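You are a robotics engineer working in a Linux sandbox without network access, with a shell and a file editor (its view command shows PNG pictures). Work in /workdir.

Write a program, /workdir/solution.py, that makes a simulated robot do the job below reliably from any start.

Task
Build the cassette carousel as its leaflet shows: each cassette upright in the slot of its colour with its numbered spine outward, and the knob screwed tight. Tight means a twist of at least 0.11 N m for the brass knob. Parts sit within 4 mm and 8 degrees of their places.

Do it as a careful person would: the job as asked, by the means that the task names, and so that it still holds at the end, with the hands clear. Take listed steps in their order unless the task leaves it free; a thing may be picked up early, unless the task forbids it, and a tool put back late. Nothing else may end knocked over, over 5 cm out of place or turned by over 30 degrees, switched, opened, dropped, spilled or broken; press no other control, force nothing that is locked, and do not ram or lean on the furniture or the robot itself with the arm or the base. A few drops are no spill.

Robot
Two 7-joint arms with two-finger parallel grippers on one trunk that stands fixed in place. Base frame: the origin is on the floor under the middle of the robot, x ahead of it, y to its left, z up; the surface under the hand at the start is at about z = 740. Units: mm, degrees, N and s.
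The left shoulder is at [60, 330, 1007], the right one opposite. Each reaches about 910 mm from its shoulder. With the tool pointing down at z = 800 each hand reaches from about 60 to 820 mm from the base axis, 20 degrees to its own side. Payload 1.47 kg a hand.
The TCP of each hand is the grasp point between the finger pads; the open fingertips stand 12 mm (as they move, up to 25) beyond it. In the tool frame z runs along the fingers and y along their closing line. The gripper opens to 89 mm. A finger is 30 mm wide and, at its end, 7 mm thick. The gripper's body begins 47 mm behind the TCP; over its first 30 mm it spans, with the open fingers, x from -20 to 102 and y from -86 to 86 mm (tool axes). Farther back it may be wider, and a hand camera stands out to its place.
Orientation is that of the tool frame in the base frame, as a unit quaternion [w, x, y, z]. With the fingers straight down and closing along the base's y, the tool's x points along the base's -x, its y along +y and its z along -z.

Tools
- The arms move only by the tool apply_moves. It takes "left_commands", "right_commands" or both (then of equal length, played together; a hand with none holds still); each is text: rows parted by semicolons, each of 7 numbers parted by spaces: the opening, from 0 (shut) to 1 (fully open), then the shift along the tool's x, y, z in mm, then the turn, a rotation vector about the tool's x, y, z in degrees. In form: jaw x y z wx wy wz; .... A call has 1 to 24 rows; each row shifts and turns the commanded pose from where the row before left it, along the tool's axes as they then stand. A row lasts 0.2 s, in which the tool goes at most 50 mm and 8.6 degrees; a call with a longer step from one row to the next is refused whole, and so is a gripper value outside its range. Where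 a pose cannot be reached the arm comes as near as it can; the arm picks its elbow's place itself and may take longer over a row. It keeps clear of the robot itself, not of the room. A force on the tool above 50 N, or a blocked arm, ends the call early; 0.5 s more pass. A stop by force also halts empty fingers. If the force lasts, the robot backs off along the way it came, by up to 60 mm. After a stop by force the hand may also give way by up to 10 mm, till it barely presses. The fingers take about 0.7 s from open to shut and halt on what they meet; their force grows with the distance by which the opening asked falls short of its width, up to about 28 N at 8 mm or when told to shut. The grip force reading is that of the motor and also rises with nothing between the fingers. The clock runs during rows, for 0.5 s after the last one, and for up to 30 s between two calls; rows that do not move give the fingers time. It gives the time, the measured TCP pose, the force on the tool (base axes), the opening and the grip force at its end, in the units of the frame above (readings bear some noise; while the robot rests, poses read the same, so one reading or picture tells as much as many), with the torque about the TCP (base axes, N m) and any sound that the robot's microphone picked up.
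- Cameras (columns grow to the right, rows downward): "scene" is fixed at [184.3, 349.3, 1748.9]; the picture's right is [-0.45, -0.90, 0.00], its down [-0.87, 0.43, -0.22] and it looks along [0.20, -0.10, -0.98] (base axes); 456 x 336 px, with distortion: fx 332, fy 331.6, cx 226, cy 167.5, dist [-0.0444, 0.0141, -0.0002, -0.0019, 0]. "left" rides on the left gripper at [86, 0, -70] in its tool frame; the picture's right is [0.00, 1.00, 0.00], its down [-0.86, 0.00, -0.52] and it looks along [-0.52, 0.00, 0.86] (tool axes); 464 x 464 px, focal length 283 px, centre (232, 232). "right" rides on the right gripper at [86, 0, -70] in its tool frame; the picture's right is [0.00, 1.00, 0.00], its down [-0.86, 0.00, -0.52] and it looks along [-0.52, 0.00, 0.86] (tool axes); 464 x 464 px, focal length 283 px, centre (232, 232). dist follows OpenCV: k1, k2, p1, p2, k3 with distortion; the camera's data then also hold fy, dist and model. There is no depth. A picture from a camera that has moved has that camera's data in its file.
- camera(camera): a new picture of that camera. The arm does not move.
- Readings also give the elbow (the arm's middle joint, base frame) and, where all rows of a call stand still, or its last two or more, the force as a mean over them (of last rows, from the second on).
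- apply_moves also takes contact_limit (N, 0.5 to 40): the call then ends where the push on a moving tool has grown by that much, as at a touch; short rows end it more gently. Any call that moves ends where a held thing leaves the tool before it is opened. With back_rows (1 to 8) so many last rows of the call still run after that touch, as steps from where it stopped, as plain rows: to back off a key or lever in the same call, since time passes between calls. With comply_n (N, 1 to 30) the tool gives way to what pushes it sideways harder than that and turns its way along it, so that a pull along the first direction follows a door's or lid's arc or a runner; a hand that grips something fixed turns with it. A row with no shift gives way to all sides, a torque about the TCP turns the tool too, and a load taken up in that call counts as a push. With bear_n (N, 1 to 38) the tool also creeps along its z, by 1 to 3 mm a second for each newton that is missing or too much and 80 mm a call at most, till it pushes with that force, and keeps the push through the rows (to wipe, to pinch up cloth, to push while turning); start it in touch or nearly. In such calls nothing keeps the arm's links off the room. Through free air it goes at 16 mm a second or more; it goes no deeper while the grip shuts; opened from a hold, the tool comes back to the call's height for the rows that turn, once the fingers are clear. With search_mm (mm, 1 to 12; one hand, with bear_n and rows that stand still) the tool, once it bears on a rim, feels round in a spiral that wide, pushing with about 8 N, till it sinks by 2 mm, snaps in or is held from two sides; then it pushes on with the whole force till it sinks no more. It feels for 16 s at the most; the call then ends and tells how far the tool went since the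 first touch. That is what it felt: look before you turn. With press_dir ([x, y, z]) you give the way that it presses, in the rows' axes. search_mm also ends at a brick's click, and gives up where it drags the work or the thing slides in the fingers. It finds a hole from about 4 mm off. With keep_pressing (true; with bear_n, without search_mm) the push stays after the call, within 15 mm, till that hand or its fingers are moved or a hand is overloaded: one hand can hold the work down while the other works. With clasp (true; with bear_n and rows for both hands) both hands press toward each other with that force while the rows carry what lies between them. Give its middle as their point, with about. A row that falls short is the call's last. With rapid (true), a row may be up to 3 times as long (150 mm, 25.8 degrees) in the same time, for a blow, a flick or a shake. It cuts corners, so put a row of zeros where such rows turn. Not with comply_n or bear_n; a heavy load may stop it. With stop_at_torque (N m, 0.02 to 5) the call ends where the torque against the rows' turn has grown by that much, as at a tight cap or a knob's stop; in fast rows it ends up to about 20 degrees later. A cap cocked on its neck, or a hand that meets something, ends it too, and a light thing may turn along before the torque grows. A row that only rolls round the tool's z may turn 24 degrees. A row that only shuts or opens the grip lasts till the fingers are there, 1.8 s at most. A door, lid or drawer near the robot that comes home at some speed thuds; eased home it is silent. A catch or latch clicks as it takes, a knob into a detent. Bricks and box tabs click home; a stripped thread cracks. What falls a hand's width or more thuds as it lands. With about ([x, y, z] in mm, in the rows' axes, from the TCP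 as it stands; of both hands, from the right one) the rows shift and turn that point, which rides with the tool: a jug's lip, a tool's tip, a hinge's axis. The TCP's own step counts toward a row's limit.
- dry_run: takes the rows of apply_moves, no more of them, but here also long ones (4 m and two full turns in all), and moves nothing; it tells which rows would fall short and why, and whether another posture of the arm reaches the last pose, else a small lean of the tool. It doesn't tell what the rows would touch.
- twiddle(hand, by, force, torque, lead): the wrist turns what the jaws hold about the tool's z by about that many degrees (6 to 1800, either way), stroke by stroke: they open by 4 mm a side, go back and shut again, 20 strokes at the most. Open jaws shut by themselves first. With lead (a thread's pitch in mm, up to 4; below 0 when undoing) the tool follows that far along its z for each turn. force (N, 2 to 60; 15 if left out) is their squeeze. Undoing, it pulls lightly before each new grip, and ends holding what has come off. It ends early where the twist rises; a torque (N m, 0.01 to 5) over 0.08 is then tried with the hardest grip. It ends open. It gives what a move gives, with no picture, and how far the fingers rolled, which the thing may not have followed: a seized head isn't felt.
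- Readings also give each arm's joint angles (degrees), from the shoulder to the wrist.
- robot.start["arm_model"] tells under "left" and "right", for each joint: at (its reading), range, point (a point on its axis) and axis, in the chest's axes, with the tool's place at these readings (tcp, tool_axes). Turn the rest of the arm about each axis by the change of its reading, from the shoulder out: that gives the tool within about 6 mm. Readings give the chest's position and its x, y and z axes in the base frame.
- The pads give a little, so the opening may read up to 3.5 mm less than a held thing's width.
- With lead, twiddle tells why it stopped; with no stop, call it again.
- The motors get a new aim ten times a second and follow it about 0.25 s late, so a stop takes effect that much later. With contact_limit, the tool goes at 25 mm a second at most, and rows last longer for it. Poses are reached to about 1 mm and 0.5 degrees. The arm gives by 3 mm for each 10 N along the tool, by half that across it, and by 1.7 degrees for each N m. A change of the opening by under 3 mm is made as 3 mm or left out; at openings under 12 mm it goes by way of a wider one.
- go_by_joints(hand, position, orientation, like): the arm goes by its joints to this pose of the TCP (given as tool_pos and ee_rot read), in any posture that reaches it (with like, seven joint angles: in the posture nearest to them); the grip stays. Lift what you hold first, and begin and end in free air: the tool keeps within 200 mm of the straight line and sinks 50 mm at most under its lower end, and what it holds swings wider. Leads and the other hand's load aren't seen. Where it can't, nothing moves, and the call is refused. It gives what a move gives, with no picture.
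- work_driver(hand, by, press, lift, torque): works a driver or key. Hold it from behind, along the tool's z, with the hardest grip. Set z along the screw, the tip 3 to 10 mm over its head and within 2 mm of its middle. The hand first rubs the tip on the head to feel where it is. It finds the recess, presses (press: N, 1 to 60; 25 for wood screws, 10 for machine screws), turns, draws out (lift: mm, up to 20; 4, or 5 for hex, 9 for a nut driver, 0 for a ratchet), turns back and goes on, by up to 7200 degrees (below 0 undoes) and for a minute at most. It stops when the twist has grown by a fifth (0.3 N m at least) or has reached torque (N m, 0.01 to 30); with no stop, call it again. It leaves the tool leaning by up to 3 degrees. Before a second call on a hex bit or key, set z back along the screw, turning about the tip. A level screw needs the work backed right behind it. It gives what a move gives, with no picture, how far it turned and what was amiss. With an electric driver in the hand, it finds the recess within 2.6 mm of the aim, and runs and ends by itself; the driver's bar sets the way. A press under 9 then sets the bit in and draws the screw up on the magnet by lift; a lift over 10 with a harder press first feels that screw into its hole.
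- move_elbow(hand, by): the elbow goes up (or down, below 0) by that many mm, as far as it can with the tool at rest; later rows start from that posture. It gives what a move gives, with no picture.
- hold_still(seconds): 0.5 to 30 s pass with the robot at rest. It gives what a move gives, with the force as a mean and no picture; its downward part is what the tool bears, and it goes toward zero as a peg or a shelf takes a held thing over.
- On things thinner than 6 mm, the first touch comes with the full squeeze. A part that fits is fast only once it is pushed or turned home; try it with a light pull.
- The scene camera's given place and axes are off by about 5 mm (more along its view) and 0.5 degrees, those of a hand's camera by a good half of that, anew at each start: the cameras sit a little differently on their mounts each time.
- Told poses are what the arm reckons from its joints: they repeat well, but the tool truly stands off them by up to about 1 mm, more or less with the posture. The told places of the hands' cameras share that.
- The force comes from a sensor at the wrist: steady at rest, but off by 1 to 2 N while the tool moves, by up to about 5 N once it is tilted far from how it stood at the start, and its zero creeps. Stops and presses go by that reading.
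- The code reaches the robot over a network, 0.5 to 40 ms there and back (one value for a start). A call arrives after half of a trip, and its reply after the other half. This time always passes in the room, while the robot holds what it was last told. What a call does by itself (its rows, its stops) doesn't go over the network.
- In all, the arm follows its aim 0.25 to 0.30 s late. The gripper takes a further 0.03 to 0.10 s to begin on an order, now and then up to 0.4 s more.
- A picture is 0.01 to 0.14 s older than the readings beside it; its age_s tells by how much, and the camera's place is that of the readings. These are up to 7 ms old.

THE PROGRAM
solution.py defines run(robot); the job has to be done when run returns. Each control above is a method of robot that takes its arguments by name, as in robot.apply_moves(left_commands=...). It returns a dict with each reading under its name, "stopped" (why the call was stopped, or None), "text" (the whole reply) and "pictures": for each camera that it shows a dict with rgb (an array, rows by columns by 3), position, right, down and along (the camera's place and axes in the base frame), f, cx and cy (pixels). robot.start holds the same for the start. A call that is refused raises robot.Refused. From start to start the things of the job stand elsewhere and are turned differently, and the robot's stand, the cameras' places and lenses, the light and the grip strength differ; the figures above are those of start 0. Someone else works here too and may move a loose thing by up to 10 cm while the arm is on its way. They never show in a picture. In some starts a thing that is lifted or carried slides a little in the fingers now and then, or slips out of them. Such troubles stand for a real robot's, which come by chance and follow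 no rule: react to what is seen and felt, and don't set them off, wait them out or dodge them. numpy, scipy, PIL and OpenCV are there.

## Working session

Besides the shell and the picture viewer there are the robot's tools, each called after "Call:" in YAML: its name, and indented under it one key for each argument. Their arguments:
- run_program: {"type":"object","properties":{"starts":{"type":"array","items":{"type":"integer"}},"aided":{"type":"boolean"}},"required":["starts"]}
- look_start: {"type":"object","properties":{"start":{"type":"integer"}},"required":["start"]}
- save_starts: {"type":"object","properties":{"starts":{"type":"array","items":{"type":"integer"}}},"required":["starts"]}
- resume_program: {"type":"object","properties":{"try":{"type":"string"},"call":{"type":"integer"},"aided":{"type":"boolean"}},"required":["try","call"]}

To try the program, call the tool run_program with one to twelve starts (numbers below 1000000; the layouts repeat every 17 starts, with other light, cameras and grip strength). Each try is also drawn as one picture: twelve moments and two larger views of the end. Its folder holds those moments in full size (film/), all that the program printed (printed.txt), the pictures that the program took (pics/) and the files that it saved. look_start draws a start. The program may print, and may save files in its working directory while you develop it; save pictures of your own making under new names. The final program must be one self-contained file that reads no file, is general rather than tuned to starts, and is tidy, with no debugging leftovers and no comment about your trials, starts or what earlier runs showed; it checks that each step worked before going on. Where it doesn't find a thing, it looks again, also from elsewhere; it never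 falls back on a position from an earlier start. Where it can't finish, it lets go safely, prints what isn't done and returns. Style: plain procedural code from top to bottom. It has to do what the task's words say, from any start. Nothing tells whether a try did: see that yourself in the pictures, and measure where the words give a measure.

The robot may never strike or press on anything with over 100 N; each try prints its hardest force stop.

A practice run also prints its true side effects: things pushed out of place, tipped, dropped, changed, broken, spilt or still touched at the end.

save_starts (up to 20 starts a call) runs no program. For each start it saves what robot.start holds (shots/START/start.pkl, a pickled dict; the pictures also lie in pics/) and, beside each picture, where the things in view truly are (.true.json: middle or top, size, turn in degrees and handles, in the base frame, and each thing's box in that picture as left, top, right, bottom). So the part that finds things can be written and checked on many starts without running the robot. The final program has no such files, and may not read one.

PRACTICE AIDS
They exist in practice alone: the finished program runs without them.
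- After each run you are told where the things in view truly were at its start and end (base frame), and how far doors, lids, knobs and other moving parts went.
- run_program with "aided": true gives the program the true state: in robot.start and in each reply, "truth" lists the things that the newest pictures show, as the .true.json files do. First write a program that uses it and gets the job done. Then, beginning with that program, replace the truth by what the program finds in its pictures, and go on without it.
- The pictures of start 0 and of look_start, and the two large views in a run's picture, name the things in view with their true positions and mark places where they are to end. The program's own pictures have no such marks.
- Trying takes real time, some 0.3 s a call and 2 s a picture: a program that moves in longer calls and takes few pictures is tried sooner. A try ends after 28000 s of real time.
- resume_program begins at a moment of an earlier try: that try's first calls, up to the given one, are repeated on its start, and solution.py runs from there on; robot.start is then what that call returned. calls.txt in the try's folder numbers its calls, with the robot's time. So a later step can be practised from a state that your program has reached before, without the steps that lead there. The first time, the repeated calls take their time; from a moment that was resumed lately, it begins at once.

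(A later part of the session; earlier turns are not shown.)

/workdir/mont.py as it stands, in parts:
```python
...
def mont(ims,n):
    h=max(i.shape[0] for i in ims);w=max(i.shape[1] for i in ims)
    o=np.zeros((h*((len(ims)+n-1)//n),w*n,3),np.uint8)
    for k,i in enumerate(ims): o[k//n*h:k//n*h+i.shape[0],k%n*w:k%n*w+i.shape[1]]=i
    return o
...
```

Call:
run_program:
  starts: [102,103,104,105,106,107]

```text
start 102: the program ran to its end; ended at 973 s after 607 calls; force stops 0; side effects: none; picture: runs/039_start102/film.png
truly, at the start (base frame, mm): carousel foot middle [453.0, 192.0, 831.0], turned -90.0 degrees; brass bearing middle [307.0, 283.0, 745.0], turned -145.0 degrees; carousel platter middle [448.0, -33.0, 763.0], turned -97.0 degrees; red cassette case middle [502.0, 448.0, 798.0], turned -90.0 degrees; orange cassette case middle [398.0, 402.0, 798.0], turned -90.0 degrees; yellow cassette case middle [502.0, 356.0, 798.0], turned -90.0 degrees; green cassette case middle [398.0, 494.0, 798.0], turned -90.0 degrees; teal cassette case middle [398.0, 356.0, 798.0], turned -90.0 degrees; blue cassette case middle [502.0, 402.0, 798.0], turned -90.0 degrees; purple cassette case middle [398.0, 448.0, 798.0], turned -90.0 degrees; pink cassette case middle [502.0, 494.0, 798.0], turned -90.0 degrees; carousel column middle [275.0, 416.0, 776.0], turned -122.0 degrees; carousel crown middle [261.0, 157.0, 750.0], turned -84.0 degrees; brass knob middle [344.0, 167.0, 755.0], turned 77.0 degrees; carousel leaflet middle [704.0, 145.0, 873.0], turned -94.0 degrees; paper panel middle [467.0, -250.0, 811.0], turned -90.0 degrees
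truly, at the end (base frame, mm): carousel platter middle [453.0, 192.0, 794.0], turned -169.0 degrees; red cassette case middle [439.0, 256.0, 831.0], turned -169.0 degrees; orange cassette case middle [398.0, 229.0, 831.0], turned -124.0 degrees; yellow cassette case middle [388.0, 178.0, 831.0], turned -80.0 degrees; green cassette case middle [417.0, 137.0, 831.0], turned -33.0 degrees; teal cassette case middle [466.0, 127.0, 831.0], turned 11.0 degrees; blue cassette case middle [507.0, 156.0, 831.0], turned 57.0 degrees; purple cassette case middle [516.0, 205.0, 831.0], turned 102.0 degrees; pink cassette case middle [489.0, 247.0, 831.0], turned 146.0 degrees; carousel crown middle [453.0, 191.0, 899.0], turned -125.0 degrees; brass knob middle [453.0, 192.0, 925.0], turned 70.0 degrees; lantern post middle [305.0, -373.0, 828.0], turned -90.0 degrees; brass post cap middle [275.0, -475.0, 753.0], turned 90.0 degrees; brass post cap middle [335.0, -495.0, 753.0], turned 90.0 degrees; carousel leaflet middle [704.0, 145.0, 873.0], turned -94.0 degrees; lantern post middle [305.0, -321.0, 828.0], turned 0.0 degrees
At bearing: the fingers didn't close on the bearing as they should.
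The carousel is built and its knob is tight.

start 103: the program ran to its end; ended at 1321 s after 875 calls; force stops 0; side effects: none; picture: runs/039_start103/film.png
truly, at the start (base frame, mm): carousel foot middle [682.0, 126.0, 831.0], turned 112.0 degrees; brass bearing middle [524.0, 370.0, 745.0], turned -12.0 degrees; carousel platter middle [712.0, -112.0, 763.0], turned -81.0 degrees; red cassette case middle [752.0, 398.0, 798.0], turned -90.0 degrees; orange cassette case middle [648.0, 352.0, 798.0], turned -90.0 degrees; yellow cassette case middle [752.0, 306.0, 798.0], turned -90.0 degrees; green cassette case middle [648.0, 444.0, 798.0], turned -90.0 degrees; teal cassette case middle [648.0, 306.0, 798.0], turned -90.0 degrees; blue cassette case middle [752.0, 352.0, 798.0], turned -90.0 degrees; purple cassette case middle [648.0, 398.0, 798.0], turned -90.0 degrees; pink cassette case middle [752.0, 444.0, 798.0], turned -90.0 degrees; carousel column middle [841.0, 184.0, 776.0], turned 166.0 degrees; carousel crown middle [523.0, 97.0, 750.0], turned -61.0 degrees; brass knob middle [487.0, 303.0, 755.0], turned 2.0 degrees; lantern post middle [555.0, -267.0, 828.0], turned -90.0 degrees; lantern post middle [555.0, -319.0, 828.0], turned 90.0 degrees
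truly, at the end (base frame, mm): carousel platter middle [682.0, 126.0, 794.0], turned 160.0 degrees; red cassette case middle [658.0, 64.0, 831.0], turned -20.0 degrees; orange cassette case middle [709.0, 65.0, 831.0], turned 25.0 degrees; yellow cassette case middle [743.0, 103.0, 831.0], turned 70.0 degrees; green cassette case middle [741.0, 153.0, 831.0], turned 115.0 degrees; teal cassette case middle [704.0, 188.0, 831.0], turned 160.0 degrees; blue cassette case middle [655.0, 186.0, 831.0], turned -155.0 degrees; purple cassette case middle [619.0, 149.0, 831.0], turned -110.0 degrees; pink cassette case middle [621.0, 98.0, 831.0], turned -66.0 degrees; carousel crown middle [682.0, 127.0, 899.0], turned -89.0 degrees; brass knob middle [682.0, 126.0, 925.0], turned -170.0 degrees; lantern post middle [555.0, -423.0, 828.0], turned -90.0 degrees; brass post cap middle [525.0, -525.0, 753.0], turned 90.0 degrees; lantern post middle [555.0, -371.0, 828.0], turned 0.0 degrees
At bearing: the fingers didn't close on the bearing as they should.
At platter: the platter left the fingers.
At purple: the purple left the fingers.
At purple: the purple left the fingers.
The carousel is built and its knob is tight.

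start 104: the program ran to its end; ended at 909 s after 557 calls; force stops 0; side effects: none; picture: runs/039_start104/film.png
truly, at the start (base frame, mm): carousel foot middle [586.0, 102.0, 831.0], turned -112.0 degrees; brass bearing middle [431.0, 84.0, 745.0], turned -126.0 degrees; carousel platter middle [703.0, -145.0, 763.0], turned -86.0 degrees; red cassette case middle [702.0, 348.0, 798.0], turned -90.0 degrees; orange cassette case middle [598.0, 302.0, 798.0], turned -90.0 degrees; yellow cassette case middle [702.0, 256.0, 798.0], turned -90.0 degrees; green cassette case middle [598.0, 394.0, 798.0], turned -90.0 degrees; teal cassette case middle [598.0, 256.0, 798.0], turned -90.0 degrees; blue cassette case middle [702.0, 302.0, 798.0], turned -90.0 degrees; purple cassette case middle [598.0, 348.0, 798.0], turned -90.0 degrees; pink cassette case middle [702.0, 394.0, 798.0], turned -90.0 degrees; carousel column middle [493.0, 384.0, 776.0], turned -35.0 degrees; carousel crown middle [479.0, -74.0, 750.0], turned 22.0 degrees; brass knob middle [802.0, 411.0, 755.0], turned -110.0 degrees; lantern post middle [505.0, -317.0, 828.0], turned -90.0 degrees; lantern post middle [505.0, -369.0, 828.0], turned 90.0 degrees
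truly, at the end (base frame, mm): carousel platter middle [586.0, 102.0, 794.0], turned 161.0 degrees; red cassette case middle [607.0, 165.0, 831.0], turned 161.0 degrees; orange cassette case middle [557.0, 162.0, 831.0], turned -154.0 degrees; yellow cassette case middle [523.0, 124.0, 831.0], turned -109.0 degrees; green cassette case middle [527.0, 73.0, 831.0], turned -64.0 degrees; teal cassette case middle [564.0, 41.0, 831.0], turned -19.0 degrees; blue cassette case middle [615.0, 44.0, 831.0], turned 26.0 degrees; purple cassette case middle [649.0, 82.0, 831.0], turned 72.0 degrees; pink cassette case middle [645.0, 132.0, 831.0], turned 116.0 degrees; carousel crown middle [586.0, 102.0, 899.0], turned 22.0 degrees; brass knob middle [586.0, 102.0, 925.0], turned 103.0 degrees; lantern post middle [505.0, -473.0, 828.0], turned -90.0 degrees; lantern post middle [505.0, -421.0, 828.0], turned 0.0 degrees; lantern post middle [505.0, -369.0, 828.0], turned 90.0 degrees; brass post cap middle [475.0, -575.0, 753.0], turned 90.0 degrees; lantern post middle [505.0, -317.0, 828.0], turned -90.0 degrees
The carousel is built and its knob is tight.

start 105: the program ran to its end; ended at 997 s after 616 calls; force stops 0; side effects: none; picture: runs/039_start105/film.png
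truly, at the start (base frame, mm): carousel foot middle [648.0, 89.0, 831.0], turned -90.0 degrees; brass bearing middle [685.0, 205.0, 745.0], turned 2.0 degrees; carousel platter middle [510.0, -147.0, 763.0], turned 98.0 degrees; red cassette case middle [652.0, 348.0, 798.0], turned -90.0 degrees; orange cassette case middle [548.0, 302.0, 798.0], turned -90.0 degrees; yellow cassette case middle [652.0, 256.0, 798.0], turned -90.0 degrees; green cassette case middle [548.0, 394.0, 798.0], turned -90.0 degrees; teal cassette case middle [548.0, 256.0, 798.0], turned -90.0 degrees; blue cassette case middle [652.0, 302.0, 798.0], turned -90.0 degrees; purple cassette case middle [548.0, 348.0, 798.0], turned -90.0 degrees; pink cassette case middle [652.0, 394.0, 798.0], turned -90.0 degrees; carousel column middle [464.0, 193.0, 776.0], turned 4.0 degrees; carousel crown middle [485.0, 60.0, 750.0], turned -114.0 degrees; brass knob middle [452.0, 418.0, 755.0], turned 141.0 degrees; lantern post middle [455.0, -317.0, 828.0], turned -90.0 degrees; lantern post middle [455.0, -369.0, 828.0], turned 90.0 degrees
truly, at the end (base frame, mm): carousel platter middle [632.0, 90.0, 794.0], turned -52.0 degrees; red cassette case middle [579.0, 50.0, 831.0], turned -52.0 degrees; orange cassette case middle [624.0, 25.0, 831.0], turned -7.0 degrees; yellow cassette case middle [672.0, 38.0, 831.0], turned 38.0 degrees; green cassette case middle [697.0, 82.0, 831.0], turned 83.0 degrees; teal cassette case middle [686.0, 131.0, 831.0], turned 128.0 degrees; blue cassette case middle [641.0, 156.0, 831.0], turned 173.0 degrees; purple cassette case middle [592.0, 142.0, 831.0], turned -142.0 degrees; pink cassette case middle [566.0, 99.0, 831.0], turned -98.0 degrees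; carousel crown middle [633.0, 90.0, 899.0], turned -54.0 degrees; brass knob middle [633.0, 90.0, 925.0], turned 133.0 degrees; lantern post middle [455.0, -473.0, 828.0], turned -90.0 degrees; lantern post middle [455.0, -421.0, 828.0], turned 0.0 degrees; lantern post middle [455.0, -369.0, 828.0], turned 90.0 degrees; brass post cap middle [425.0, -575.0, 753.0], turned 90.0 degrees; lantern post middle [455.0, -317.0, 828.0], turned -90.0 degrees
The carousel is built and its knob is tight.

start 106: the program ran to its end; ended at 957 s after 604 calls; force stops 0; side effects: none; picture: runs/039_start106/film.png
truly, at the start (base frame, mm): carousel foot middle [587.0, 112.0, 831.0], turned -17.0 degrees; brass bearing middle [783.0, 81.0, 745.0], turned -120.0 degrees; carousel platter middle [645.0, -122.0, 763.0], turned -103.0 degrees; red cassette case middle [702.0, 348.0, 798.0], turned -90.0 degrees; orange cassette case middle [598.0, 302.0, 798.0], turned -90.0 degrees; yellow cassette case middle [702.0, 256.0, 798.0], turned -90.0 degrees; green cassette case middle [598.0, 394.0, 798.0], turned -90.0 degrees; teal cassette case middle [598.0, 256.0, 798.0], turned -90.0 degrees; blue cassette case middle [702.0, 302.0, 798.0], turned -90.0 degrees; purple cassette case middle [598.0, 348.0, 798.0], turned -90.0 degrees; pink cassette case middle [702.0, 394.0, 798.0], turned -90.0 degrees; carousel column middle [464.0, 319.0, 776.0], turned -176.0 degrees; carousel crown middle [733.0, 173.0, 750.0], turned -99.0 degrees; brass knob middle [564.0, 459.0, 755.0], turned 83.0 degrees; lantern post middle [505.0, -369.0, 828.0], turned 90.0 degrees; paper panel middle [623.0, -350.0, 811.0], turned -90.0 degrees
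truly, at the end (base frame, mm): carousel platter middle [587.0, 112.0, 794.0], turned 146.0 degrees; red cassette case middle [623.0, 166.0, 831.0], turned 146.0 degrees; orange cassette case middle [574.0, 177.0, 831.0], turned -169.0 degrees; yellow cassette case middle [532.0, 149.0, 831.0], turned -124.0 degrees; green cassette case middle [522.0, 99.0, 831.0], turned -79.0 degrees; teal cassette case middle [551.0, 58.0, 831.0], turned -34.0 degrees; blue cassette case middle [600.0, 48.0, 831.0], turned 11.0 degrees; purple cassette case middle [641.0, 75.0, 831.0], turned 57.0 degrees; pink cassette case middle [651.0, 125.0, 831.0], turned 101.0 degrees; carousel crown middle [587.0, 113.0, 899.0], turned -91.0 degrees; brass knob middle [587.0, 112.0, 925.0], turned -75.0 degrees; lantern post middle [505.0, -473.0, 828.0], turned -90.0 degrees; lantern post middle [505.0, -421.0, 828.0], turned 0.0 degrees; lantern post middle [505.0, -369.0, 828.0], turned 90.0 degrees; brass post cap middle [475.0, -575.0, 753.0], turned 90.0 degrees; lantern post middle [505.0, -317.0, 828.0], turned -90.0 degrees
The carousel is built and its knob is tight.

start 107: the program ran to its end; ended at 984 s after 612 calls; force stops 0; side effects: none; picture: runs/039_start107/film.png
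truly, at the start (base frame, mm): carousel foot middle [610.0, 86.0, 831.0], turned -171.0 degrees; brass bearing middle [757.0, 137.0, 745.0], turned 64.0 degrees; carousel platter middle [687.0, -142.0, 763.0], turned -107.0 degrees; red cassette case middle [702.0, 348.0, 798.0], turned -90.0 degrees; orange cassette case middle [598.0, 302.0, 798.0], turned -90.0 degrees; yellow cassette case middle [702.0, 256.0, 798.0], turned -90.0 degrees; green cassette case middle [598.0, 394.0, 798.0], turned -90.0 degrees; teal cassette case middle [598.0, 256.0, 798.0], turned -90.0 degrees; blue cassette case middle [702.0, 302.0, 798.0], turned -90.0 degrees; purple cassette case middle [598.0, 348.0, 798.0], turned -90.0 degrees; pink cassette case middle [702.0, 394.0, 798.0], turned -90.0 degrees; carousel column middle [727.0, 211.0, 776.0], turned -136.0 degrees; carousel crown middle [487.0, -137.0, 750.0], turned -83.0 degrees; brass knob middle [460.0, 291.0, 755.0], turned 149.0 degrees; lantern post middle [505.0, -317.0, 828.0], turned -90.0 degrees; paper panel middle [623.0, -350.0, 811.0], turned -90.0 degrees
truly, at the end (base frame, mm): carousel platter middle [610.0, 86.0, 794.0], turned 173.0 degrees; red cassette case middle [617.0, 151.0, 831.0], turned 173.0 degrees; orange cassette case middle [569.0, 139.0, 831.0], turned -143.0 degrees; yellow cassette case middle [543.0, 95.0, 831.0], turned -97.0 degrees; green cassette case middle [557.0, 46.0, 831.0], turned -51.0 degrees; teal cassette case middle [601.0, 20.0, 831.0], turned -7.0 degrees; blue cassette case middle [650.0, 34.0, 831.0], turned 38.0 degrees; purple cassette case middle [674.0, 78.0, 831.0], turned 84.0 degrees; pink cassette case middle [661.0, 127.0, 831.0], turned 128.0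 degrees; carousel crown middle [609.0, 86.0, 899.0], turned -72.0 degrees; brass knob middle [610.0, 86.0, 925.0], turned -120.0 degrees; lantern post middle [505.0, -473.0, 828.0], turned -90.0 degrees; lantern post middle [505.0, -421.0, 828.0], turned 0.0 degrees; lantern post middle [505.0, -369.0, 828.0], turned 90.0 degrees; brass post cap middle [475.0, -575.0, 753.0], turned 90.0 degrees; lantern post middle [505.0, -317.0, 828.0], turned -90.0 degrees
At platter: the fingers didn't close on the platter as they should.
At platter: the fingers met something at the platter.
The carousel is built and its knob is tight.
```

View /workdir/runs/039_start103/film.png

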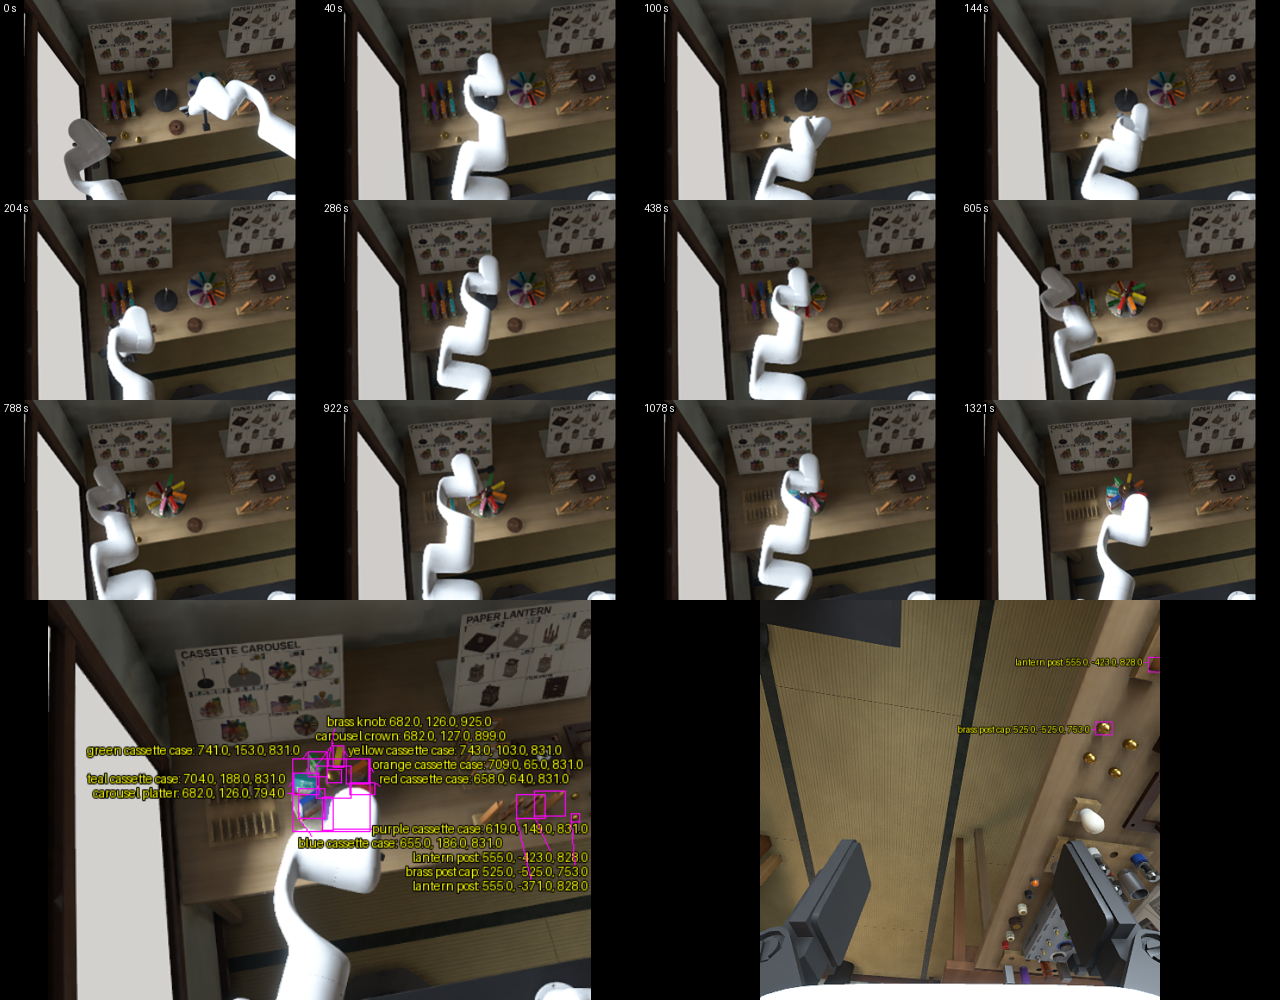

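```bash
cd /workdir && ls runs/039_start103 runs/039_start103/film; ls runs/039_start103/pics | wc -l; ls runs/039_start103/pics | tail -12; cat runs/039_start103/printed.txt; sed -n 1,140p runs/039_start103/calls.txt | cut -c1-150
```

```text
runs/039_start103:
calls.txt
film
film.png
pics
printed.txt
solution.py

runs/039_start103/film:
00_0s.png
01_40s.png
02_100s.png
03_144s.png
04_204s.png
05_286s.png
06_438s.png
07_605s.png
08_788s.png
09_922s.png
10_1078s.png
11_1321s.png
244
878_left.json
878_left.png
890_left.json
890_left.png
909_left.json
909_left.png
914_left.json
914_left.png
919_left.json
919_left.png
924_left.json
924_left.png
At bearing: the fingers didn't close on the bearing as they should.
At platter: the platter left the fingers.
At purple: the purple left the fingers.
At purple: the purple left the fingers.
The carousel is built and its knob is tight.
1 4.2 s apply_moves
2 4.9 s apply_moves
3 5.8 s apply_moves
4 7.3 s go_by_joints
5 8.0 s apply_moves
6 8.0 s camera
7 10.3 s go_by_joints
8 11.1 s apply_moves
9 11.1 s camera
10 12.9 s go_by_joints
11 13.7 s apply_moves
12 13.7 s camera
13 15.1 s go_by_joints
14 15.9 s apply_moves
15 15.9 s camera
16 18.2 s go_by_joints
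17 18.9 s apply_moves
18 18.9 s camera
19 20.9 s go_by_joints
20 21.7 s apply_moves
21 21.7 s camera
22 28.6 s go_by_joints
23 29.6 s apply_moves
24 30.3 s apply_moves
25 30.3 s camera
26 34.6 s apply_moves
27 35.3 s apply_moves
28 35.3 s camera
29 39.5 s apply_moves
30 40.2 s apply_moves
31 40.3 s camera
32 41.2 s apply_moves
33 72.4 s apply_moves
34 73.8 s go_by_joints
35 75.3 s go_by_joints
36 76.0 s apply_moves
37 76.8 s apply_moves
38 76.8 s camera
39 77.7 s apply_moves
40 80.3 s apply_moves
41 81.4 s apply_moves
42 82.6 s apply_moves
43 83.7 s apply_moves
44 86.8 s apply_moves
45 88.2 s go_by_joints
46 89.6 s go_by_joints
47 91.5 s go_by_joints
48 93.1 s apply_moves
49 93.8 s apply_moves
50 93.8 s camera
51 95.0 s apply_moves
52 100.3 s apply_moves
53 101.5 s apply_moves
54 102.5 s apply_moves
55 103.4 s apply_moves
56 105.7 s apply_moves
57 106.9 s apply_moves
58 109.0 s go_by_joints
59 110.8 s go_by_joints
60 112.6 s go_by_joints
61 114.4 s go_by_joints
62 115.2 s apply_moves
63 115.9 s apply_moves
64 115.9 s camera
65 118.0 s go_by_joints
66 119.9 s go_by_joints
67 120.6 s apply_moves
68 121.3 s apply_moves
69 121.3 s camera
70 123.6 s go_by_joints
71 125.4 s go_by_joints
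72 126.2 s apply_moves
73 126.9 s apply_moves
74 126.9 s camera
75 135.4 s apply_moves
76 137.6 s go_by_joints
77 139.1 s apply_moves
78 139.9 s apply_moves
79 139.9 s camera
80 140.9 s apply_moves
81 142.2 s apply_moves
82 143.6 s apply_moves
83 145.0 s apply_moves
84 146.2 s apply_moves
85 147.4 s apply_moves
86 148.4 s go_by_joints
87 149.2 s apply_moves
88 150.0 s apply_moves
89 150.0 s camera
90 151.2 s apply_moves
91 153.9 s apply_moves
92 155.0 s apply_moves
93 156.0 s apply_moves
94 157.1 s apply_moves
95 158.3 s apply_moves
96 160.5 s go_by_joints
97 162.5 s go_by_joints
98 164.6 s go_by_joints
99 165.4 s apply_moves
100 166.2 s apply_moves
101 166.2 s camera
102 168.3 s go_by_joints
103 170.2 s go_by_joints
104 170.9 s apply_moves
105 171.7 s apply_moves
106 171.7 s camera
107 173.7 s go_by_joints
108 175.6 s go_by_joints
109 176.3 s apply_moves
110 177.1 s apply_moves
111 177.1 s camera
112 181.6 s apply_moves
113 183.6 s go_by_joints
114 185.5 s apply_moves
115 186.3 s apply_moves
116 186.3 s camera
117 187.3 s apply_moves
118 188.4 s apply_moves
119 189.6 s apply_moves
120 190.7 s apply_moves
121 192.0 s apply_moves
122 195.2 s apply_moves
123 197.3 s go_by_joints
124 199.1 s go_by_joints
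125 199.9 s apply_moves
126 201.0 s apply_moves
127 204.2 s go_by_joints
128 205.0 s apply_moves
129 205.0 s camera
130 207.3 s go_by_joints
131 208.1 s apply_moves
132 208.1 s camera
133 209.9 s go_by_joints
134 210.7 s apply_moves
135 210.7 s camera
136 212.9 s go_by_joints
137 214.4 s apply_moves
138 214.4 s camera
139 216.8 s go_by_joints
140 217.5 s apply_moves
```

```bash
cd /workdir && cat mont.py; ls runs/039_start103/pics/*.png | xargs -n1 basename | tr '\n' ' '
```

```text
import sys,pickle,numpy as np,cv2
def mont(ims,n):
    h=max(i.shape[0] for i in ims);w=max(i.shape[1] for i in ims)
    o=np.zeros((h*((len(ims)+n-1)//n),w*n,3),np.uint8)
    for k,i in enumerate(ims): o[k//n*h:k//n*h+i.shape[0],k%n*w:k%n*w+i.shape[1]]=i
    return o
if __name__=='__main__':
    S=pickle.load(open(sys.argv[1]+'/shots.pkl','rb'))
    idx=eval(sys.argv[2]); n=int(sys.argv[3]); z=float(sys.argv[4]); flip=len(sys.argv)>5
    ims=[cv2.resize(S[i]['rgb'][::-1,::-1] if flip else S[i]['rgb'],None,fx=z,fy=z,interpolation=cv2.INTER_CUBIC) for i in idx]
    cv2.imwrite('v/m.png',mont(ims,n)[:,:,::-1])
000_left.png 000_right.png 000_scene.png 007_left.png 011_left.png 014_left.png 017_left.png 021_left.png 024_left.png 029_left.png 033_left.png 037_left.png 045_left.png 060_left.png 078_left.png 084_left.png 090_left.png 096_left.png 107_left.png 121_left.png 127_left.png 132_left.png 138_left.png 153_left.png 156_left.png 159_left.png 162_left.png 166_left.png 169_left.png 174_left.png 180_left.png 185_left.png 191_left.png 203_left.png 218_left.png 238_left.png 268_left.png 288_left.png 291_left.png 294_left.png 297_left.png 300_left.png 303_left.png 310_left.png 321_left.png 342_left.png 352_left.png 356_left.png 369_left.png 381_left.png 385_left.png 399_left.png 406_left.png 411_left.png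 423_left.png 427_left.png 440_left.png 447_left.png 453_left.png 463_left.png 467_left.png 481_left.png 487_left.png 493_left.png 504_left.png 508_left.png 522_left.png 529_left.png 534_left.png 547_left.png 550_left.png 553_left.png 557_left.png 560_left.png 563_left.png 568_left.png 573_left.png 578_left.png 583_left.png 590_left.png 595_left.png 611_left.png 614_left.png 617_left.png 621_left.png 624_left.png 627_left.png 632_left.png 637_left.png 642_left.png 650_left.png 655_left.png 664_left.png 675_left.png 688_left.png 703_left.png 709_left.png 714_left.png 720_left.png 726_left.png 733_left.png 744_left.png 748_left.png 761_left.png 767_left.png 774_left.png 786_left.png 790_left.png 803_left.png 814_left.png 818_left.png 833_left.png 838_left.png 843_left.png 849_left.png 859_left.png 878_left.png 890_left.png 909_left.png 914_left.png 919_left.png 924_left.png 
```

```bash
cd /workdir && cat > pm.py <<'E'
import sys,cv2,numpy as np
from mont import mont
d=sys.argv[1]; n=int(sys.argv[2]); z=float(sys.argv[3])
ims=[]
for k in sys.argv[4:]:
    im=cv2.imread(f'runs/{d}/pics/{int(k):03d}_left.png'); im=cv2.resize(im,None,fx=z,fy=z,interpolation=cv2.INTER_CUBIC)
    cv2.putText(im,k,(5,18),0,0.6,(0,255,255),2); ims.append(im)
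cv2.imwrite('v/m.png',mont(ims,n))
E
python3 pm.py 039_start103 3 1 342 381 803 833 838 914
```

```text
(no output)
```

View /workdir/v/m.png

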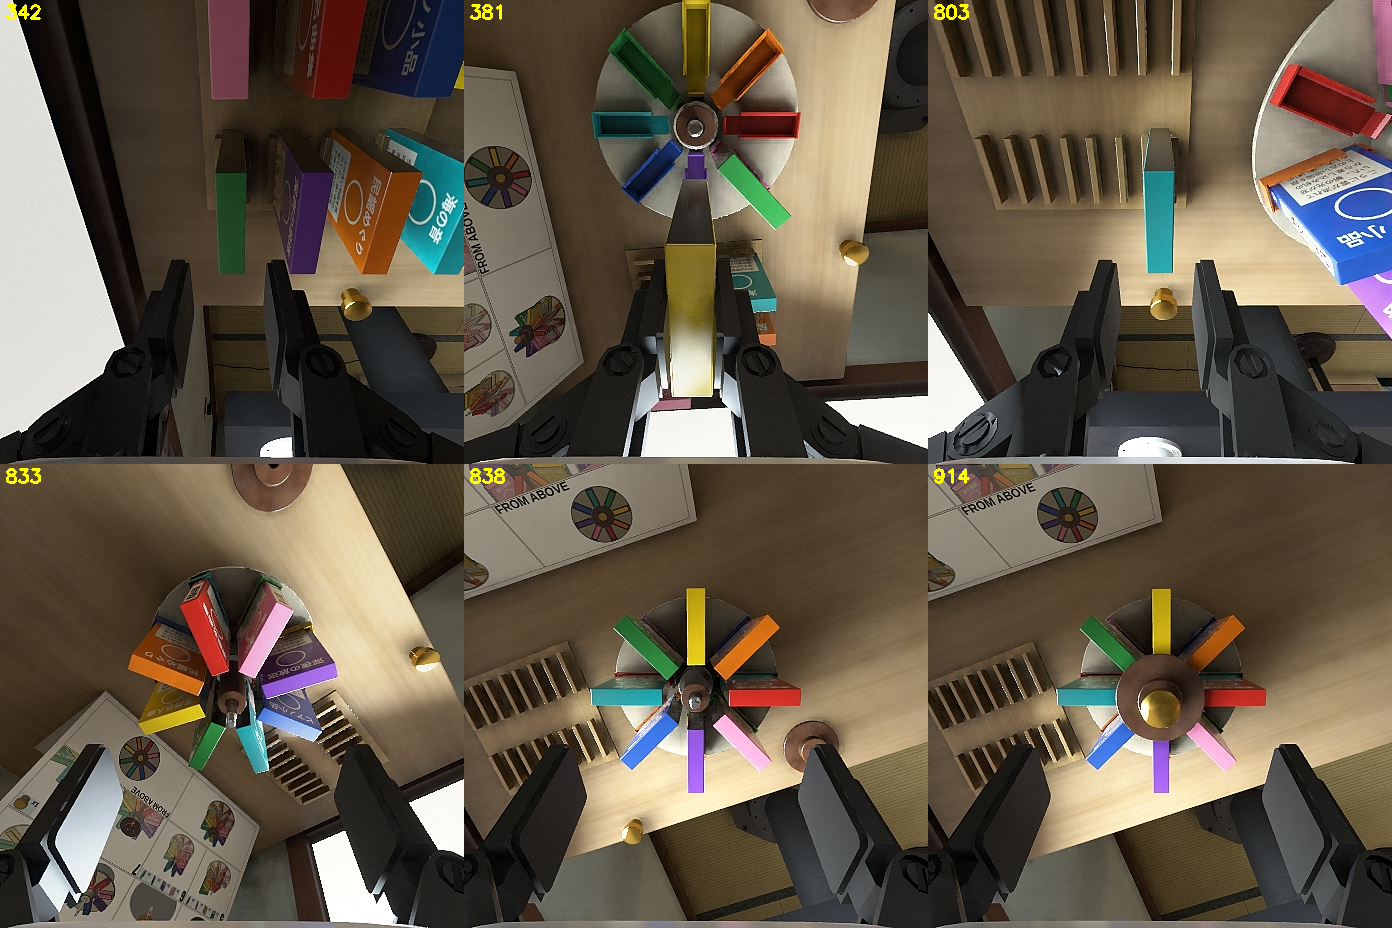

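```bash
cd /workdir && python3 pm.py 039_start103 5 0.65 45 60 78 84 90 96 107 121 127 132 138 174 180 191 268 288 291 297 300 310; cat src/e_find.py | sed -n 1,110p
```

```text
# ---------------------------------------------------------------- finding the parts

def grid(low, high, step, z=TABLE):
    x, y = np.meshgrid(np.arange(low[0], high[0], step), np.arange(low[1], high[1], step))
    return np.column_stack([x.ravel(), y.ravel(), np.full(x.size, z)])


def colours_at(view, points):
    """The colour at each point; not a number where the picture doesn't show it."""
    pixels = project(view, points)[:, None]
    return np.where(sample(view.sharp, pixels)[:, 0, 2:] > 0.9, sample(view.rgb, pixels)[:, 0], np.nan)


def tints_in(rgb):
    """Hue and saturation as one complex number."""
    return rgb.dot(np.exp(2j * np.pi * np.arange(3) / 3)) / (rgb.max(-1) + 8)


def tint_at(views, points):
    """The tint at each point, as the median of the pictures that show it."""
    rgb = np.ma.masked_invalid([colours_at(view, points) for view in views])
    turned = tints_in(rgb)
    return (np.ma.median(turned.real, 0) + 1j * np.ma.median(turned.imag, 0)).filled(0)


def tint_of(views, pose, low, high):
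    """The tint of a patch of a thing, given by two of its corners."""
    patch = np.random.default_rng(0).uniform(low, high, (30, 3))
    return tint_at(views, placed(pose, patch)).mean()


def candidates(model, views, spots, poses, count, blockers=()):
    """The best few places for the model among the spots, each refined, as (fit, pose), best first."""
    fits, found = scan(model, views, spots, poses), []
    while len(found) < count and fits.max() > 0.1:
        spot, k = np.unravel_index(fits.argmax(), fits.shape)
        pose = pose_at(spots[spot]) @ poses[k]
        near = [view for view in views if in_view(view, spots[spot], 100)]
        found.append(refine(model, pose, near, [3, 3, 0, 0, 0, 4 * (len(poses) > 1)], blockers=blockers))
        fits[np.linalg.norm(spots - spots[spot], axis=1) < 25] = 0
    return sorted(found, key=lambda pair: -pair[0])


def with_red_ahead(pose, views, lift=0.0, filled=()):
    """A pose on the platter's axis, turned by whole slots so that its x runs along the red one."""
    tints = [[tint_of(views, pose @ pose_at(lift * UP, 45 * k), (50, -6, z), (95, 6, z)) for k in range(8)] for z in (12, 114)]
    agree = [sum(np.real(tints[colour in filled][(k + i) % 8] * np.exp(-1j * np.radians(HUES[i])))
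                 for i, colour in enumerate(SLOTS)) for k in range(8)]
    agree[0] += 0.3
    return spun(pose, 45 * np.argmax(agree))


def turned_to_fit(model, pose, views, blockers=(), lift=0.0, filled=()):
    """The fit and pose of something with the platter's slots on it, once its axis is known."""
    turns = [pose_at(-pose[:3, 3]) @ spun(pose, yaw) for yaw in range(0, 45, 2)]
    best = turns[scan(model, views, pose[None, :3, 3], turns).argmax()]
    fit, pose = refine(model, pose_at(pose[:3, 3]) @ best, views, [2, 2, 0, 0, 0, 2], pose[:3, :3], blockers)
    return fit, with_red_ahead(pose, views, lift, filled)


def lettering(views, pose, blockers):
    """How much lettering each good picture of a cassette's narrow side on +x shows: over 1 on the spine, under 0.5 on the back."""
    strip = placed(pose, [[34.5, y, z] for z in range(63, 103, 3) for y in range(-2, 3)])
    amounts = []
    for view in views:
        light = np.log(colours_at(view, strip).max(-1) + 6).reshape(-1, 5).mean(1)
        facing = unit(view.position - strip[35]) @ pose[:3, 0] > 0.3
        if facing and np.isfinite(light).all() and not behind(strip, view.position, blockers).any():
            amounts.append(5 * np.abs(np.diff(light, 2)).mean())
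    return np.array(amounts)


def spine_ahead(views, pose, blockers):
    """Above zero as far as the pictures show a cassette's spine on its +x, below zero as far as they show its back there."""
    ahead, astern = (np.clip(lettering(views, side, blockers) - 0.6, -0.4, 1).sum() for side in (pose, spun(pose, 180)))
    return ahead - astern


def find_rack(views, spots):
    """The rack by the tops of its cassettes; gives its pose, and the pose of each colour."""
    tints = tint_at(views, spots + 113 * UP)
    vivid = np.abs(tints - np.median(tints.real) - 1j * np.median(tints.imag)) > 0.25
    nearest = np.abs(wrap(np.angle(tints, deg=True)[:, None] - HUES)).argmin(1)
    variety = sum(np.minimum(KDTree(spots[vivid & (nearest == k)]).query_ball_point(spots, 100, return_length=True), 25) for k in range(8))
    spots = spots[variety >= 0.8 * variety.max()]
    for _, rack in candidates(RACK_TOPS, views, spots, [pose_at([0, 0, 0], yaw) for yaw in range(0, 180, 4)], 3):
        places = [rack @ pose_at(place) for place in RACK_PLACES]
        spines = sum(spine_ahead(views, place, [(CASSETTE, other) for other in places if other is not place]) for place in places)
        places = [spun(place, 180 * (spines < 0)) for place in places]
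        tints = np.array([tint_of(views, place, (-28, -5, 109), (28, 5, 109)) for place in places])
        off = np.abs(wrap(np.degrees(np.angle(tints))[:, None] - HUES))
        which, colours = linear_sum_assignment(off ** 2)
        log("rack", len(spots), off[which, colours], "spines", spines)
        if off[which, colours].max() < 25:
            return rack, {SLOTS[k]: places[i] for i, k in zip(which, colours)}
    return None, {}


def covered(view, things):
    """A mask of the pixels that these things, as (model, pose) pairs, take up."""
    mask = np.zeros(view.rgb.shape[:2], np.uint8)
    for model, pose in things:
        for piece in model.pieces:
            pixels = np.clip(project(view, placed(pose, piece.corners)), -2000, 2000)
            cv2.fillConvexPoly(mask, cv2.convexHull(pixels.round().astype(np.int32)), 1)
    return cv2.dilate(mask, np.ones((5, 5), np.uint8))


def likeness(tints, colour, table):
```

View /workdir/v/m.png

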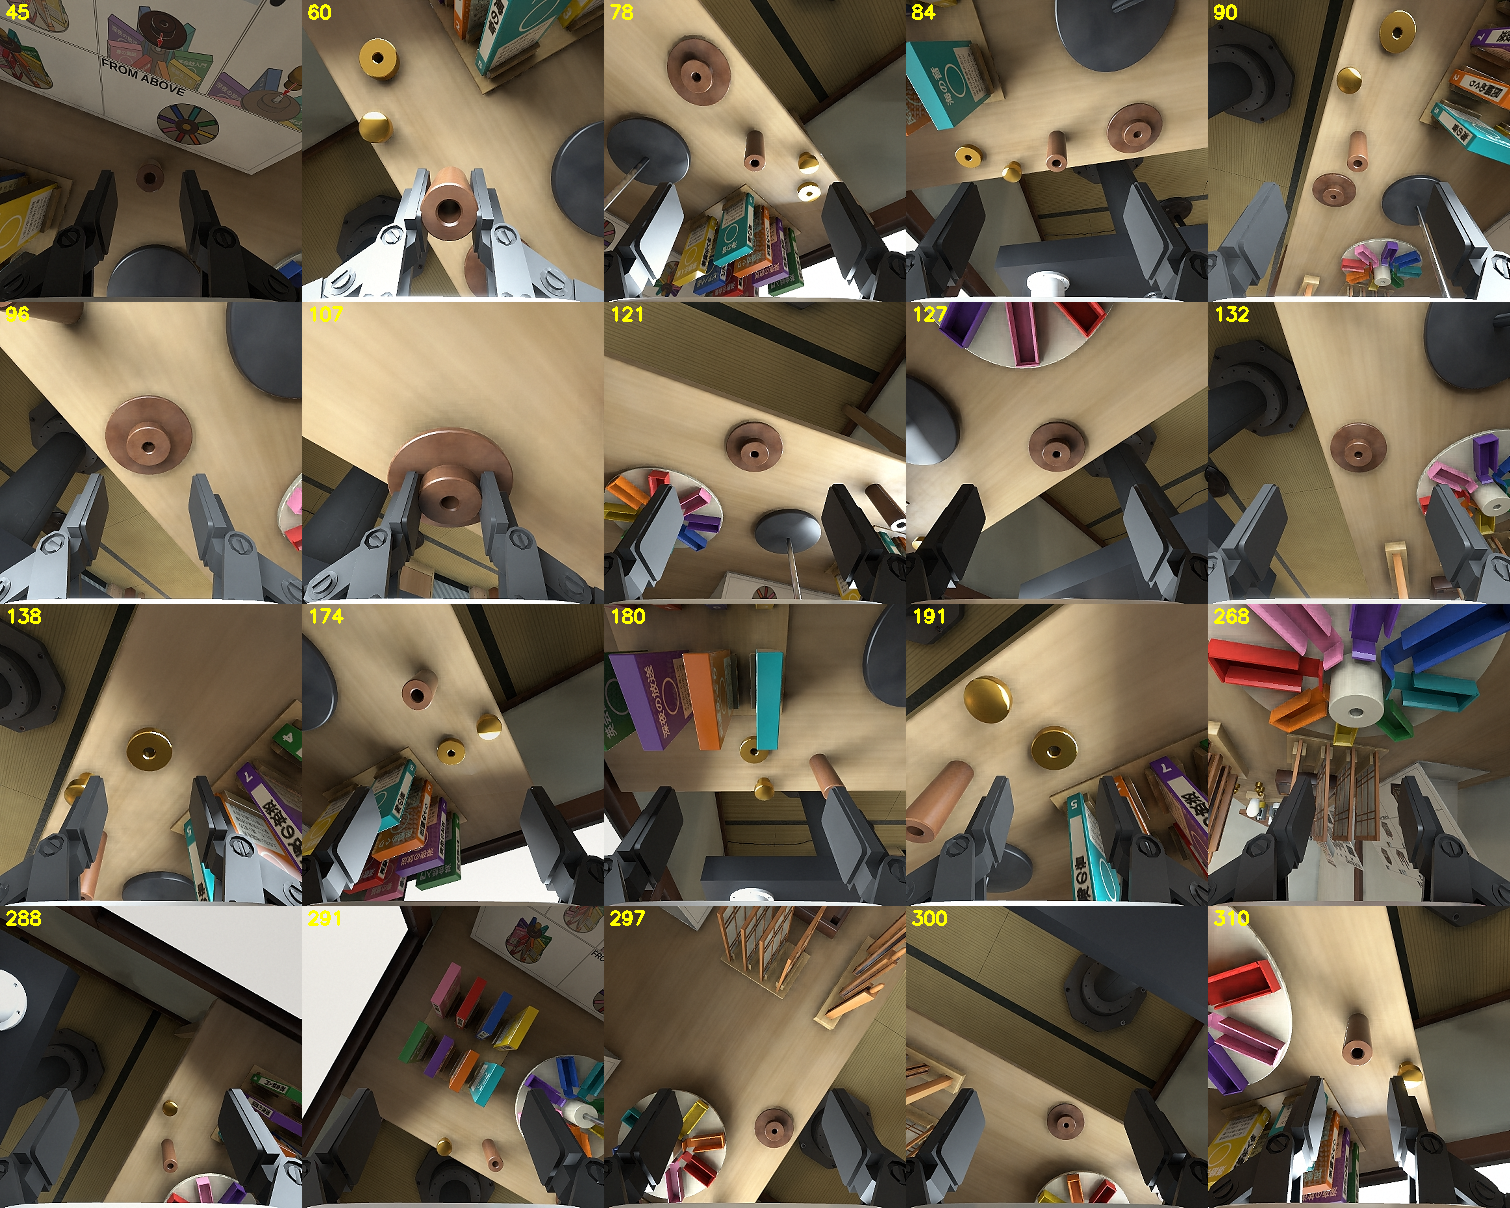

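```bash
cd /workdir && cat src/f_room.py
```

```text
# ---------------------------------------------------------------- room to move
# What stands on the table is taken as upright prisms with rounded corners:
# rows of x, y, yaw, half length, half width, rounding and top.

TABLE_TOP = [0, 0, 0, 5000, 5000, 0, TABLE]


def prisms_of(model, pose):
    rows = []
    for piece in model.pieces:
        corners = placed(pose, piece.corners)
        plan = cv2.convexHull(corners[:, :2].astype(np.float32))
        (x, y), (length, width), yaw = cv2.minAreaRect(plan)
        rounding = min(length, width) / 2 * (cv2.contourArea(plan) < 0.82 * length * width)
        rows.append([x, y, yaw, length / 2 - rounding, width / 2 - rounding, rounding, corners[:, 2].max()])
    return rows


def fixtures(leaflet, rack, platter, shoulder):
    """What stays put: the leaflet, the rack, the window and the walls round them, the arm's base and the other kit."""
    steps = [[*placed(leaflet, [97 + 15.5 * k, 0, 0])[:2], azimuth(leaflet[:3, 0]), 97 - 15.5 * k, 210, 0, TABLE + 44.2 * (k + 1)]
             for k in range(6)]
    return [*steps,
            *prisms_of(RACK, rack),
            [0, rack[1, 3] + 218 + 1000, 0, 5000, 1000, 0, 3000],
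            [0, rack[1, 3] + 189 + 1000, 0, 5000, 1000, 0, TABLE + 80],
            *[[rack[0, 3] + x, rack[1, 3] + 189 + 1000, 0, 1000, 1000, 0, 3000] for x in (144 + 1000, -280 - 1000)],
            [leaflet[0, 3] + 260 + 1000, 0, 0, 1000, 5000, 0, 3000],
            [*shoulder[:2], 0, 0, 0, 70, shoulder[2]],
            [0, platter[1, 3] - 140 - 1000, 0, 5000, 1000, 0, TABLE + 185]]


def obstacles(job, without=()):
    names = [name for name in job.poses if name not in (job.held, *without, *job.lost)]
    return np.array([*job.fixtures, *[row for name in names for row in prisms_of(SHAPES[name], pose_of(job, name))]])


def plan_distance(points, prisms):
    """From each point to each prism, seen from above."""
    x, y = points[..., 0, None] - prisms[:, 0], points[..., 1, None] - prisms[:, 1]
    cos, sin = np.cos(np.radians(prisms[:, 2])), np.sin(np.radians(prisms[:, 2]))
    along, across = np.abs(x * cos + y * sin) - prisms[:, 3], np.abs(y * cos - x * sin) - prisms[:, 4]
    return outside(along, across) - prisms[:, 5]


def outside(a, b):
    return np.hypot(np.maximum(a, 0), np.maximum(b, 0)) + np.minimum(np.maximum(a, b), 0)


def finger_balls(gap):
    """Balls that fill the fingers, as rows of x, y, z and radius in the tool frame."""
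    return np.array([[x * (15 - r), side * (gap / 2 + r), fingertip(gap) - depth, r] for side in (-1, 1) for x in (-1, 0, 1)
                     for depth, r in ((3.5, 3.5), (11, 4.5), (21, 6), (33, 6))])


def body_balls(gap):
    knuckles = [[0, side * (gap / 2 + y), z, r] for side in (-1, 1) for y, z, r in ((13, -24, 10), (20, -40, 13), (27, -58, 15))]
    corners = [[x, y, -57, 10] for x in (-10, 10) for y in (-42, 42)]
    return np.array([*knuckles, *corners, [0, -28, -69, 22], [0, 0, -69, 22], [0, 28, -69, 22], [0, -20, -110, 32], [0, 20, -110, 32],
                     [0, 0, -150, 48], [0, 0, -200, 45], [0, 0, -250, 45], [0, 0, -290, 48],
                     [-38, 0, -102, 24], [92, 0, -80, 25], [62, 0, -104, 16]], float)


def on_tool(chain, balls):
    centres = chain.tcp[:, None] + balls[:, :3] @ chain.tool.transpose(0, 2, 1)
    return np.concatenate([centres, np.broadcast_to(balls[:, 3:], (*centres.shape[:2], 1))], -1)


def arm_balls(chain, gap):
    """Balls that fill the hand's body and the forearm, for each posture."""
    elbow, wrist = chain.points[:, 3:4], chain.points[:, 5:6]
    centres = np.hstack([elbow + (wrist - elbow) * np.linspace(0, 1, 6)[:, None], elbow + 70 * chain.axes[:, 3:4]])
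    return np.hstack([on_tool(chain, body_balls(gap)), np.dstack([centres, np.full(centres.shape[:2], 55)])])


def clearance(balls, prisms, wider=0.0):
    """For each set of balls, the least distance to each prism."""
    prisms = prisms.astype(np.float32)
    return np.vstack([(outside(plan_distance(some, prisms) - wider, some[..., 2:3] - prisms[:, 6]) - some[..., 3:]).min(1)
                      for some in np.array_split(balls.astype(np.float32), len(balls) // 100 + 1)])


def crowding(distances, margin):
    return np.sum(np.maximum(1 - distances / margin, 0) ** 2, -1)


def rate(job, ways, gap, prisms, beside=(), spare=0.0):
    """How well the arm can go each of these ways; minus infinity where it can't.

    A way is a few stances. It must keep clear of the prisms throughout, and at
    its first stance also of those beside it, with some mm and degrees to spare.
    """
    worth, least = np.zeros(len(ways)), np.full(len(ways), 15.0)
    left, joints = np.arange(len(ways)), None
    for k in range(ways.shape[1]):
        if not len(left):
            break
        joints, room = postures(job.arm, ways[left, k], joints)
        chain, around = links(job.arm, joints), np.vstack([prisms, TABLE_TOP, *(beside if k == 0 else ())])
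        fingers = clearance(on_tool(chain, finger_balls(gap)), around)
        body = clearance(arm_balls(chain, gap), around)
        least[left] = np.minimum(least[left], room)
        worth[left] -= 10 * crowding(fingers, 8) + 25 * crowding(body, 25)
        worth[left] -= 0.04 * np.abs(joints - reading(job, "joint angles")).max(1) * (k == 0)
        able = (room > spare) & (fingers.min(1) > 0) & (body.min(1) > 3 + spare / 2)
        worth[left[~able]] = -np.inf
        left, joints = left[able], joints[able]
    return worth + least


def choose(job, ways, gap, prisms, liking=0.0, **options):
    """The best of these ways that the arm can go, or None."""
    worth = rate(job, ways, gap, prisms, **options) + liking
    return ways[np.argmax(worth)] if np.isfinite(worth).any() else None


def with_lift(stances, by):
    return np.stack([stances, raised(stances, by)], 1)


def rising(arm, stance, heights, seed=None):
    """Stances and postures straight above this stance, at these heights or as near as the arm gets."""
    stances = np.tile(stance, (len(heights), 1))
    stances[:, 2] = np.maximum(heights, stance[2])
    if seed is None:
        seed = postures(arm, stance[None])[0][0]
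    joints, room = postures(arm, stances, np.tile(seed, (len(heights), 1)))
    last = np.maximum(np.cumsum(np.cumprod(room > -6)) - 1, 0)
    return stances[last], joints[last]


def home(arm, height):
    """A stance from which the arm gets anywhere on its side of the table."""
    heading = -25 * arm.outboard
    return np.array([*(arm.shoulder + 430 * level(heading))[:2], height, heading, 0, 0])


def travel(job, goal):
    """Go up as far as is needed, over to the goal by the joints, and down to it."""
    arm, now, prisms = job.arm, stance_now(job), np.vstack([obstacles(job), TABLE_TOP])
    heights = np.arange(min(now[2], goal[2]), max(now[2], goal[2], TABLE + 380) + 1, 20)
    ups, firsts = rising(arm, now, heights, reading(job, "joint angles"))
    _, lasts = rising(arm, goal, heights)
    _, middles = rising(arm, home(arm, heights[0]), heights)
    load = finger_balls(max(arm.gap, job.width * bool(job.held)))
    if job.held:
        points = placed(job.grip, SHAPES[job.held].edges[:, 0])
        points = points[::len(points) // 150 + 1]
        load = np.vstack([load, np.column_stack([points, np.full(len(points), 2)])])
    best = (np.inf,)
    for height, up, first, last, between in zip(heights, ups, firsts, lasts, middles):
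        for via in ([], [np.append(between[:6], first[6]), np.append(between[:6], last[6])]):
            cost = 0.05 * (height - heights[0]) + 4 * len(via)
            if cost < best[0]:
                chain = links(arm, np.vstack([first, along_joints([first, *via, last], 2.0)]))
                balls = np.hstack([on_tool(chain, load), arm_balls(chain, arm.gap)])
                near = prisms[plan_distance(chain.tcp, prisms).min(0) < 350]
                cost += 100 * crowding(clearance(balls, near, wider=25).min(0), 20)
                if cost < best[0]:
                    gaps = clearance(balls, near)
                    best = (cost, up, [*via, last], (gaps - np.minimum(gaps[0] - 3, 0)).min())
    cost, up, route, least = best
    log("  travel", now, "to", goal, "up", up[2], "via", len(route) - 1, "cost", cost, "least", least)
    if least < 0:
        raise Trouble("there is no free way for the hand")
    if up[2] > now[2] + 2:
        go(job, up)
    swing(job, along_joints([reading(job, "joint angles"), *route], 35.0))
    go(job, goal)


def withdraw(job):
    """Take the hand straight up, then to where it is clear of everything."""
    now = stance_now(job)
    go(job, rising(job.arm, now, np.arange(now[2], max(now[2], TABLE + 280) + 1, 10), reading(job, "joint angles"))[0][-1], 20)
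    travel(job, home(job.arm, TABLE + 340))


def look_at(job, spot, distance, sides, tilt=25, blockers=()):
    """Pictures of a spot, taken with the camera about so far off and so far round from the arm's line, and the hand about so tilted."""
    options = np.vstack([stances_with(CAMERA + (distance + more) * SIGHT, spot, ALL_ROUND, range(-20, 60, 10)) for more in (0, 70)])
    blind = behind(options[:, :3] + tool_axes(*options[:, 3:].T) @ CAMERA, spot, blockers)
    liking, views = -0.8 * np.abs(options[:, 4] - tilt) - np.repeat([0, 25], len(options) // 2) - 40 * blind, []
    for side in sides:
        off = np.abs(wrap(options[:, 3] - bearing_from(job.arm, spot) - side))
        way = choose(job, options[:, None], job.arm.gap, obstacles(job), liking - 0.5 * off, spare=3)
        if way is not None:
            travel(job, way[0])
            views.append(look(job))
    return views
```

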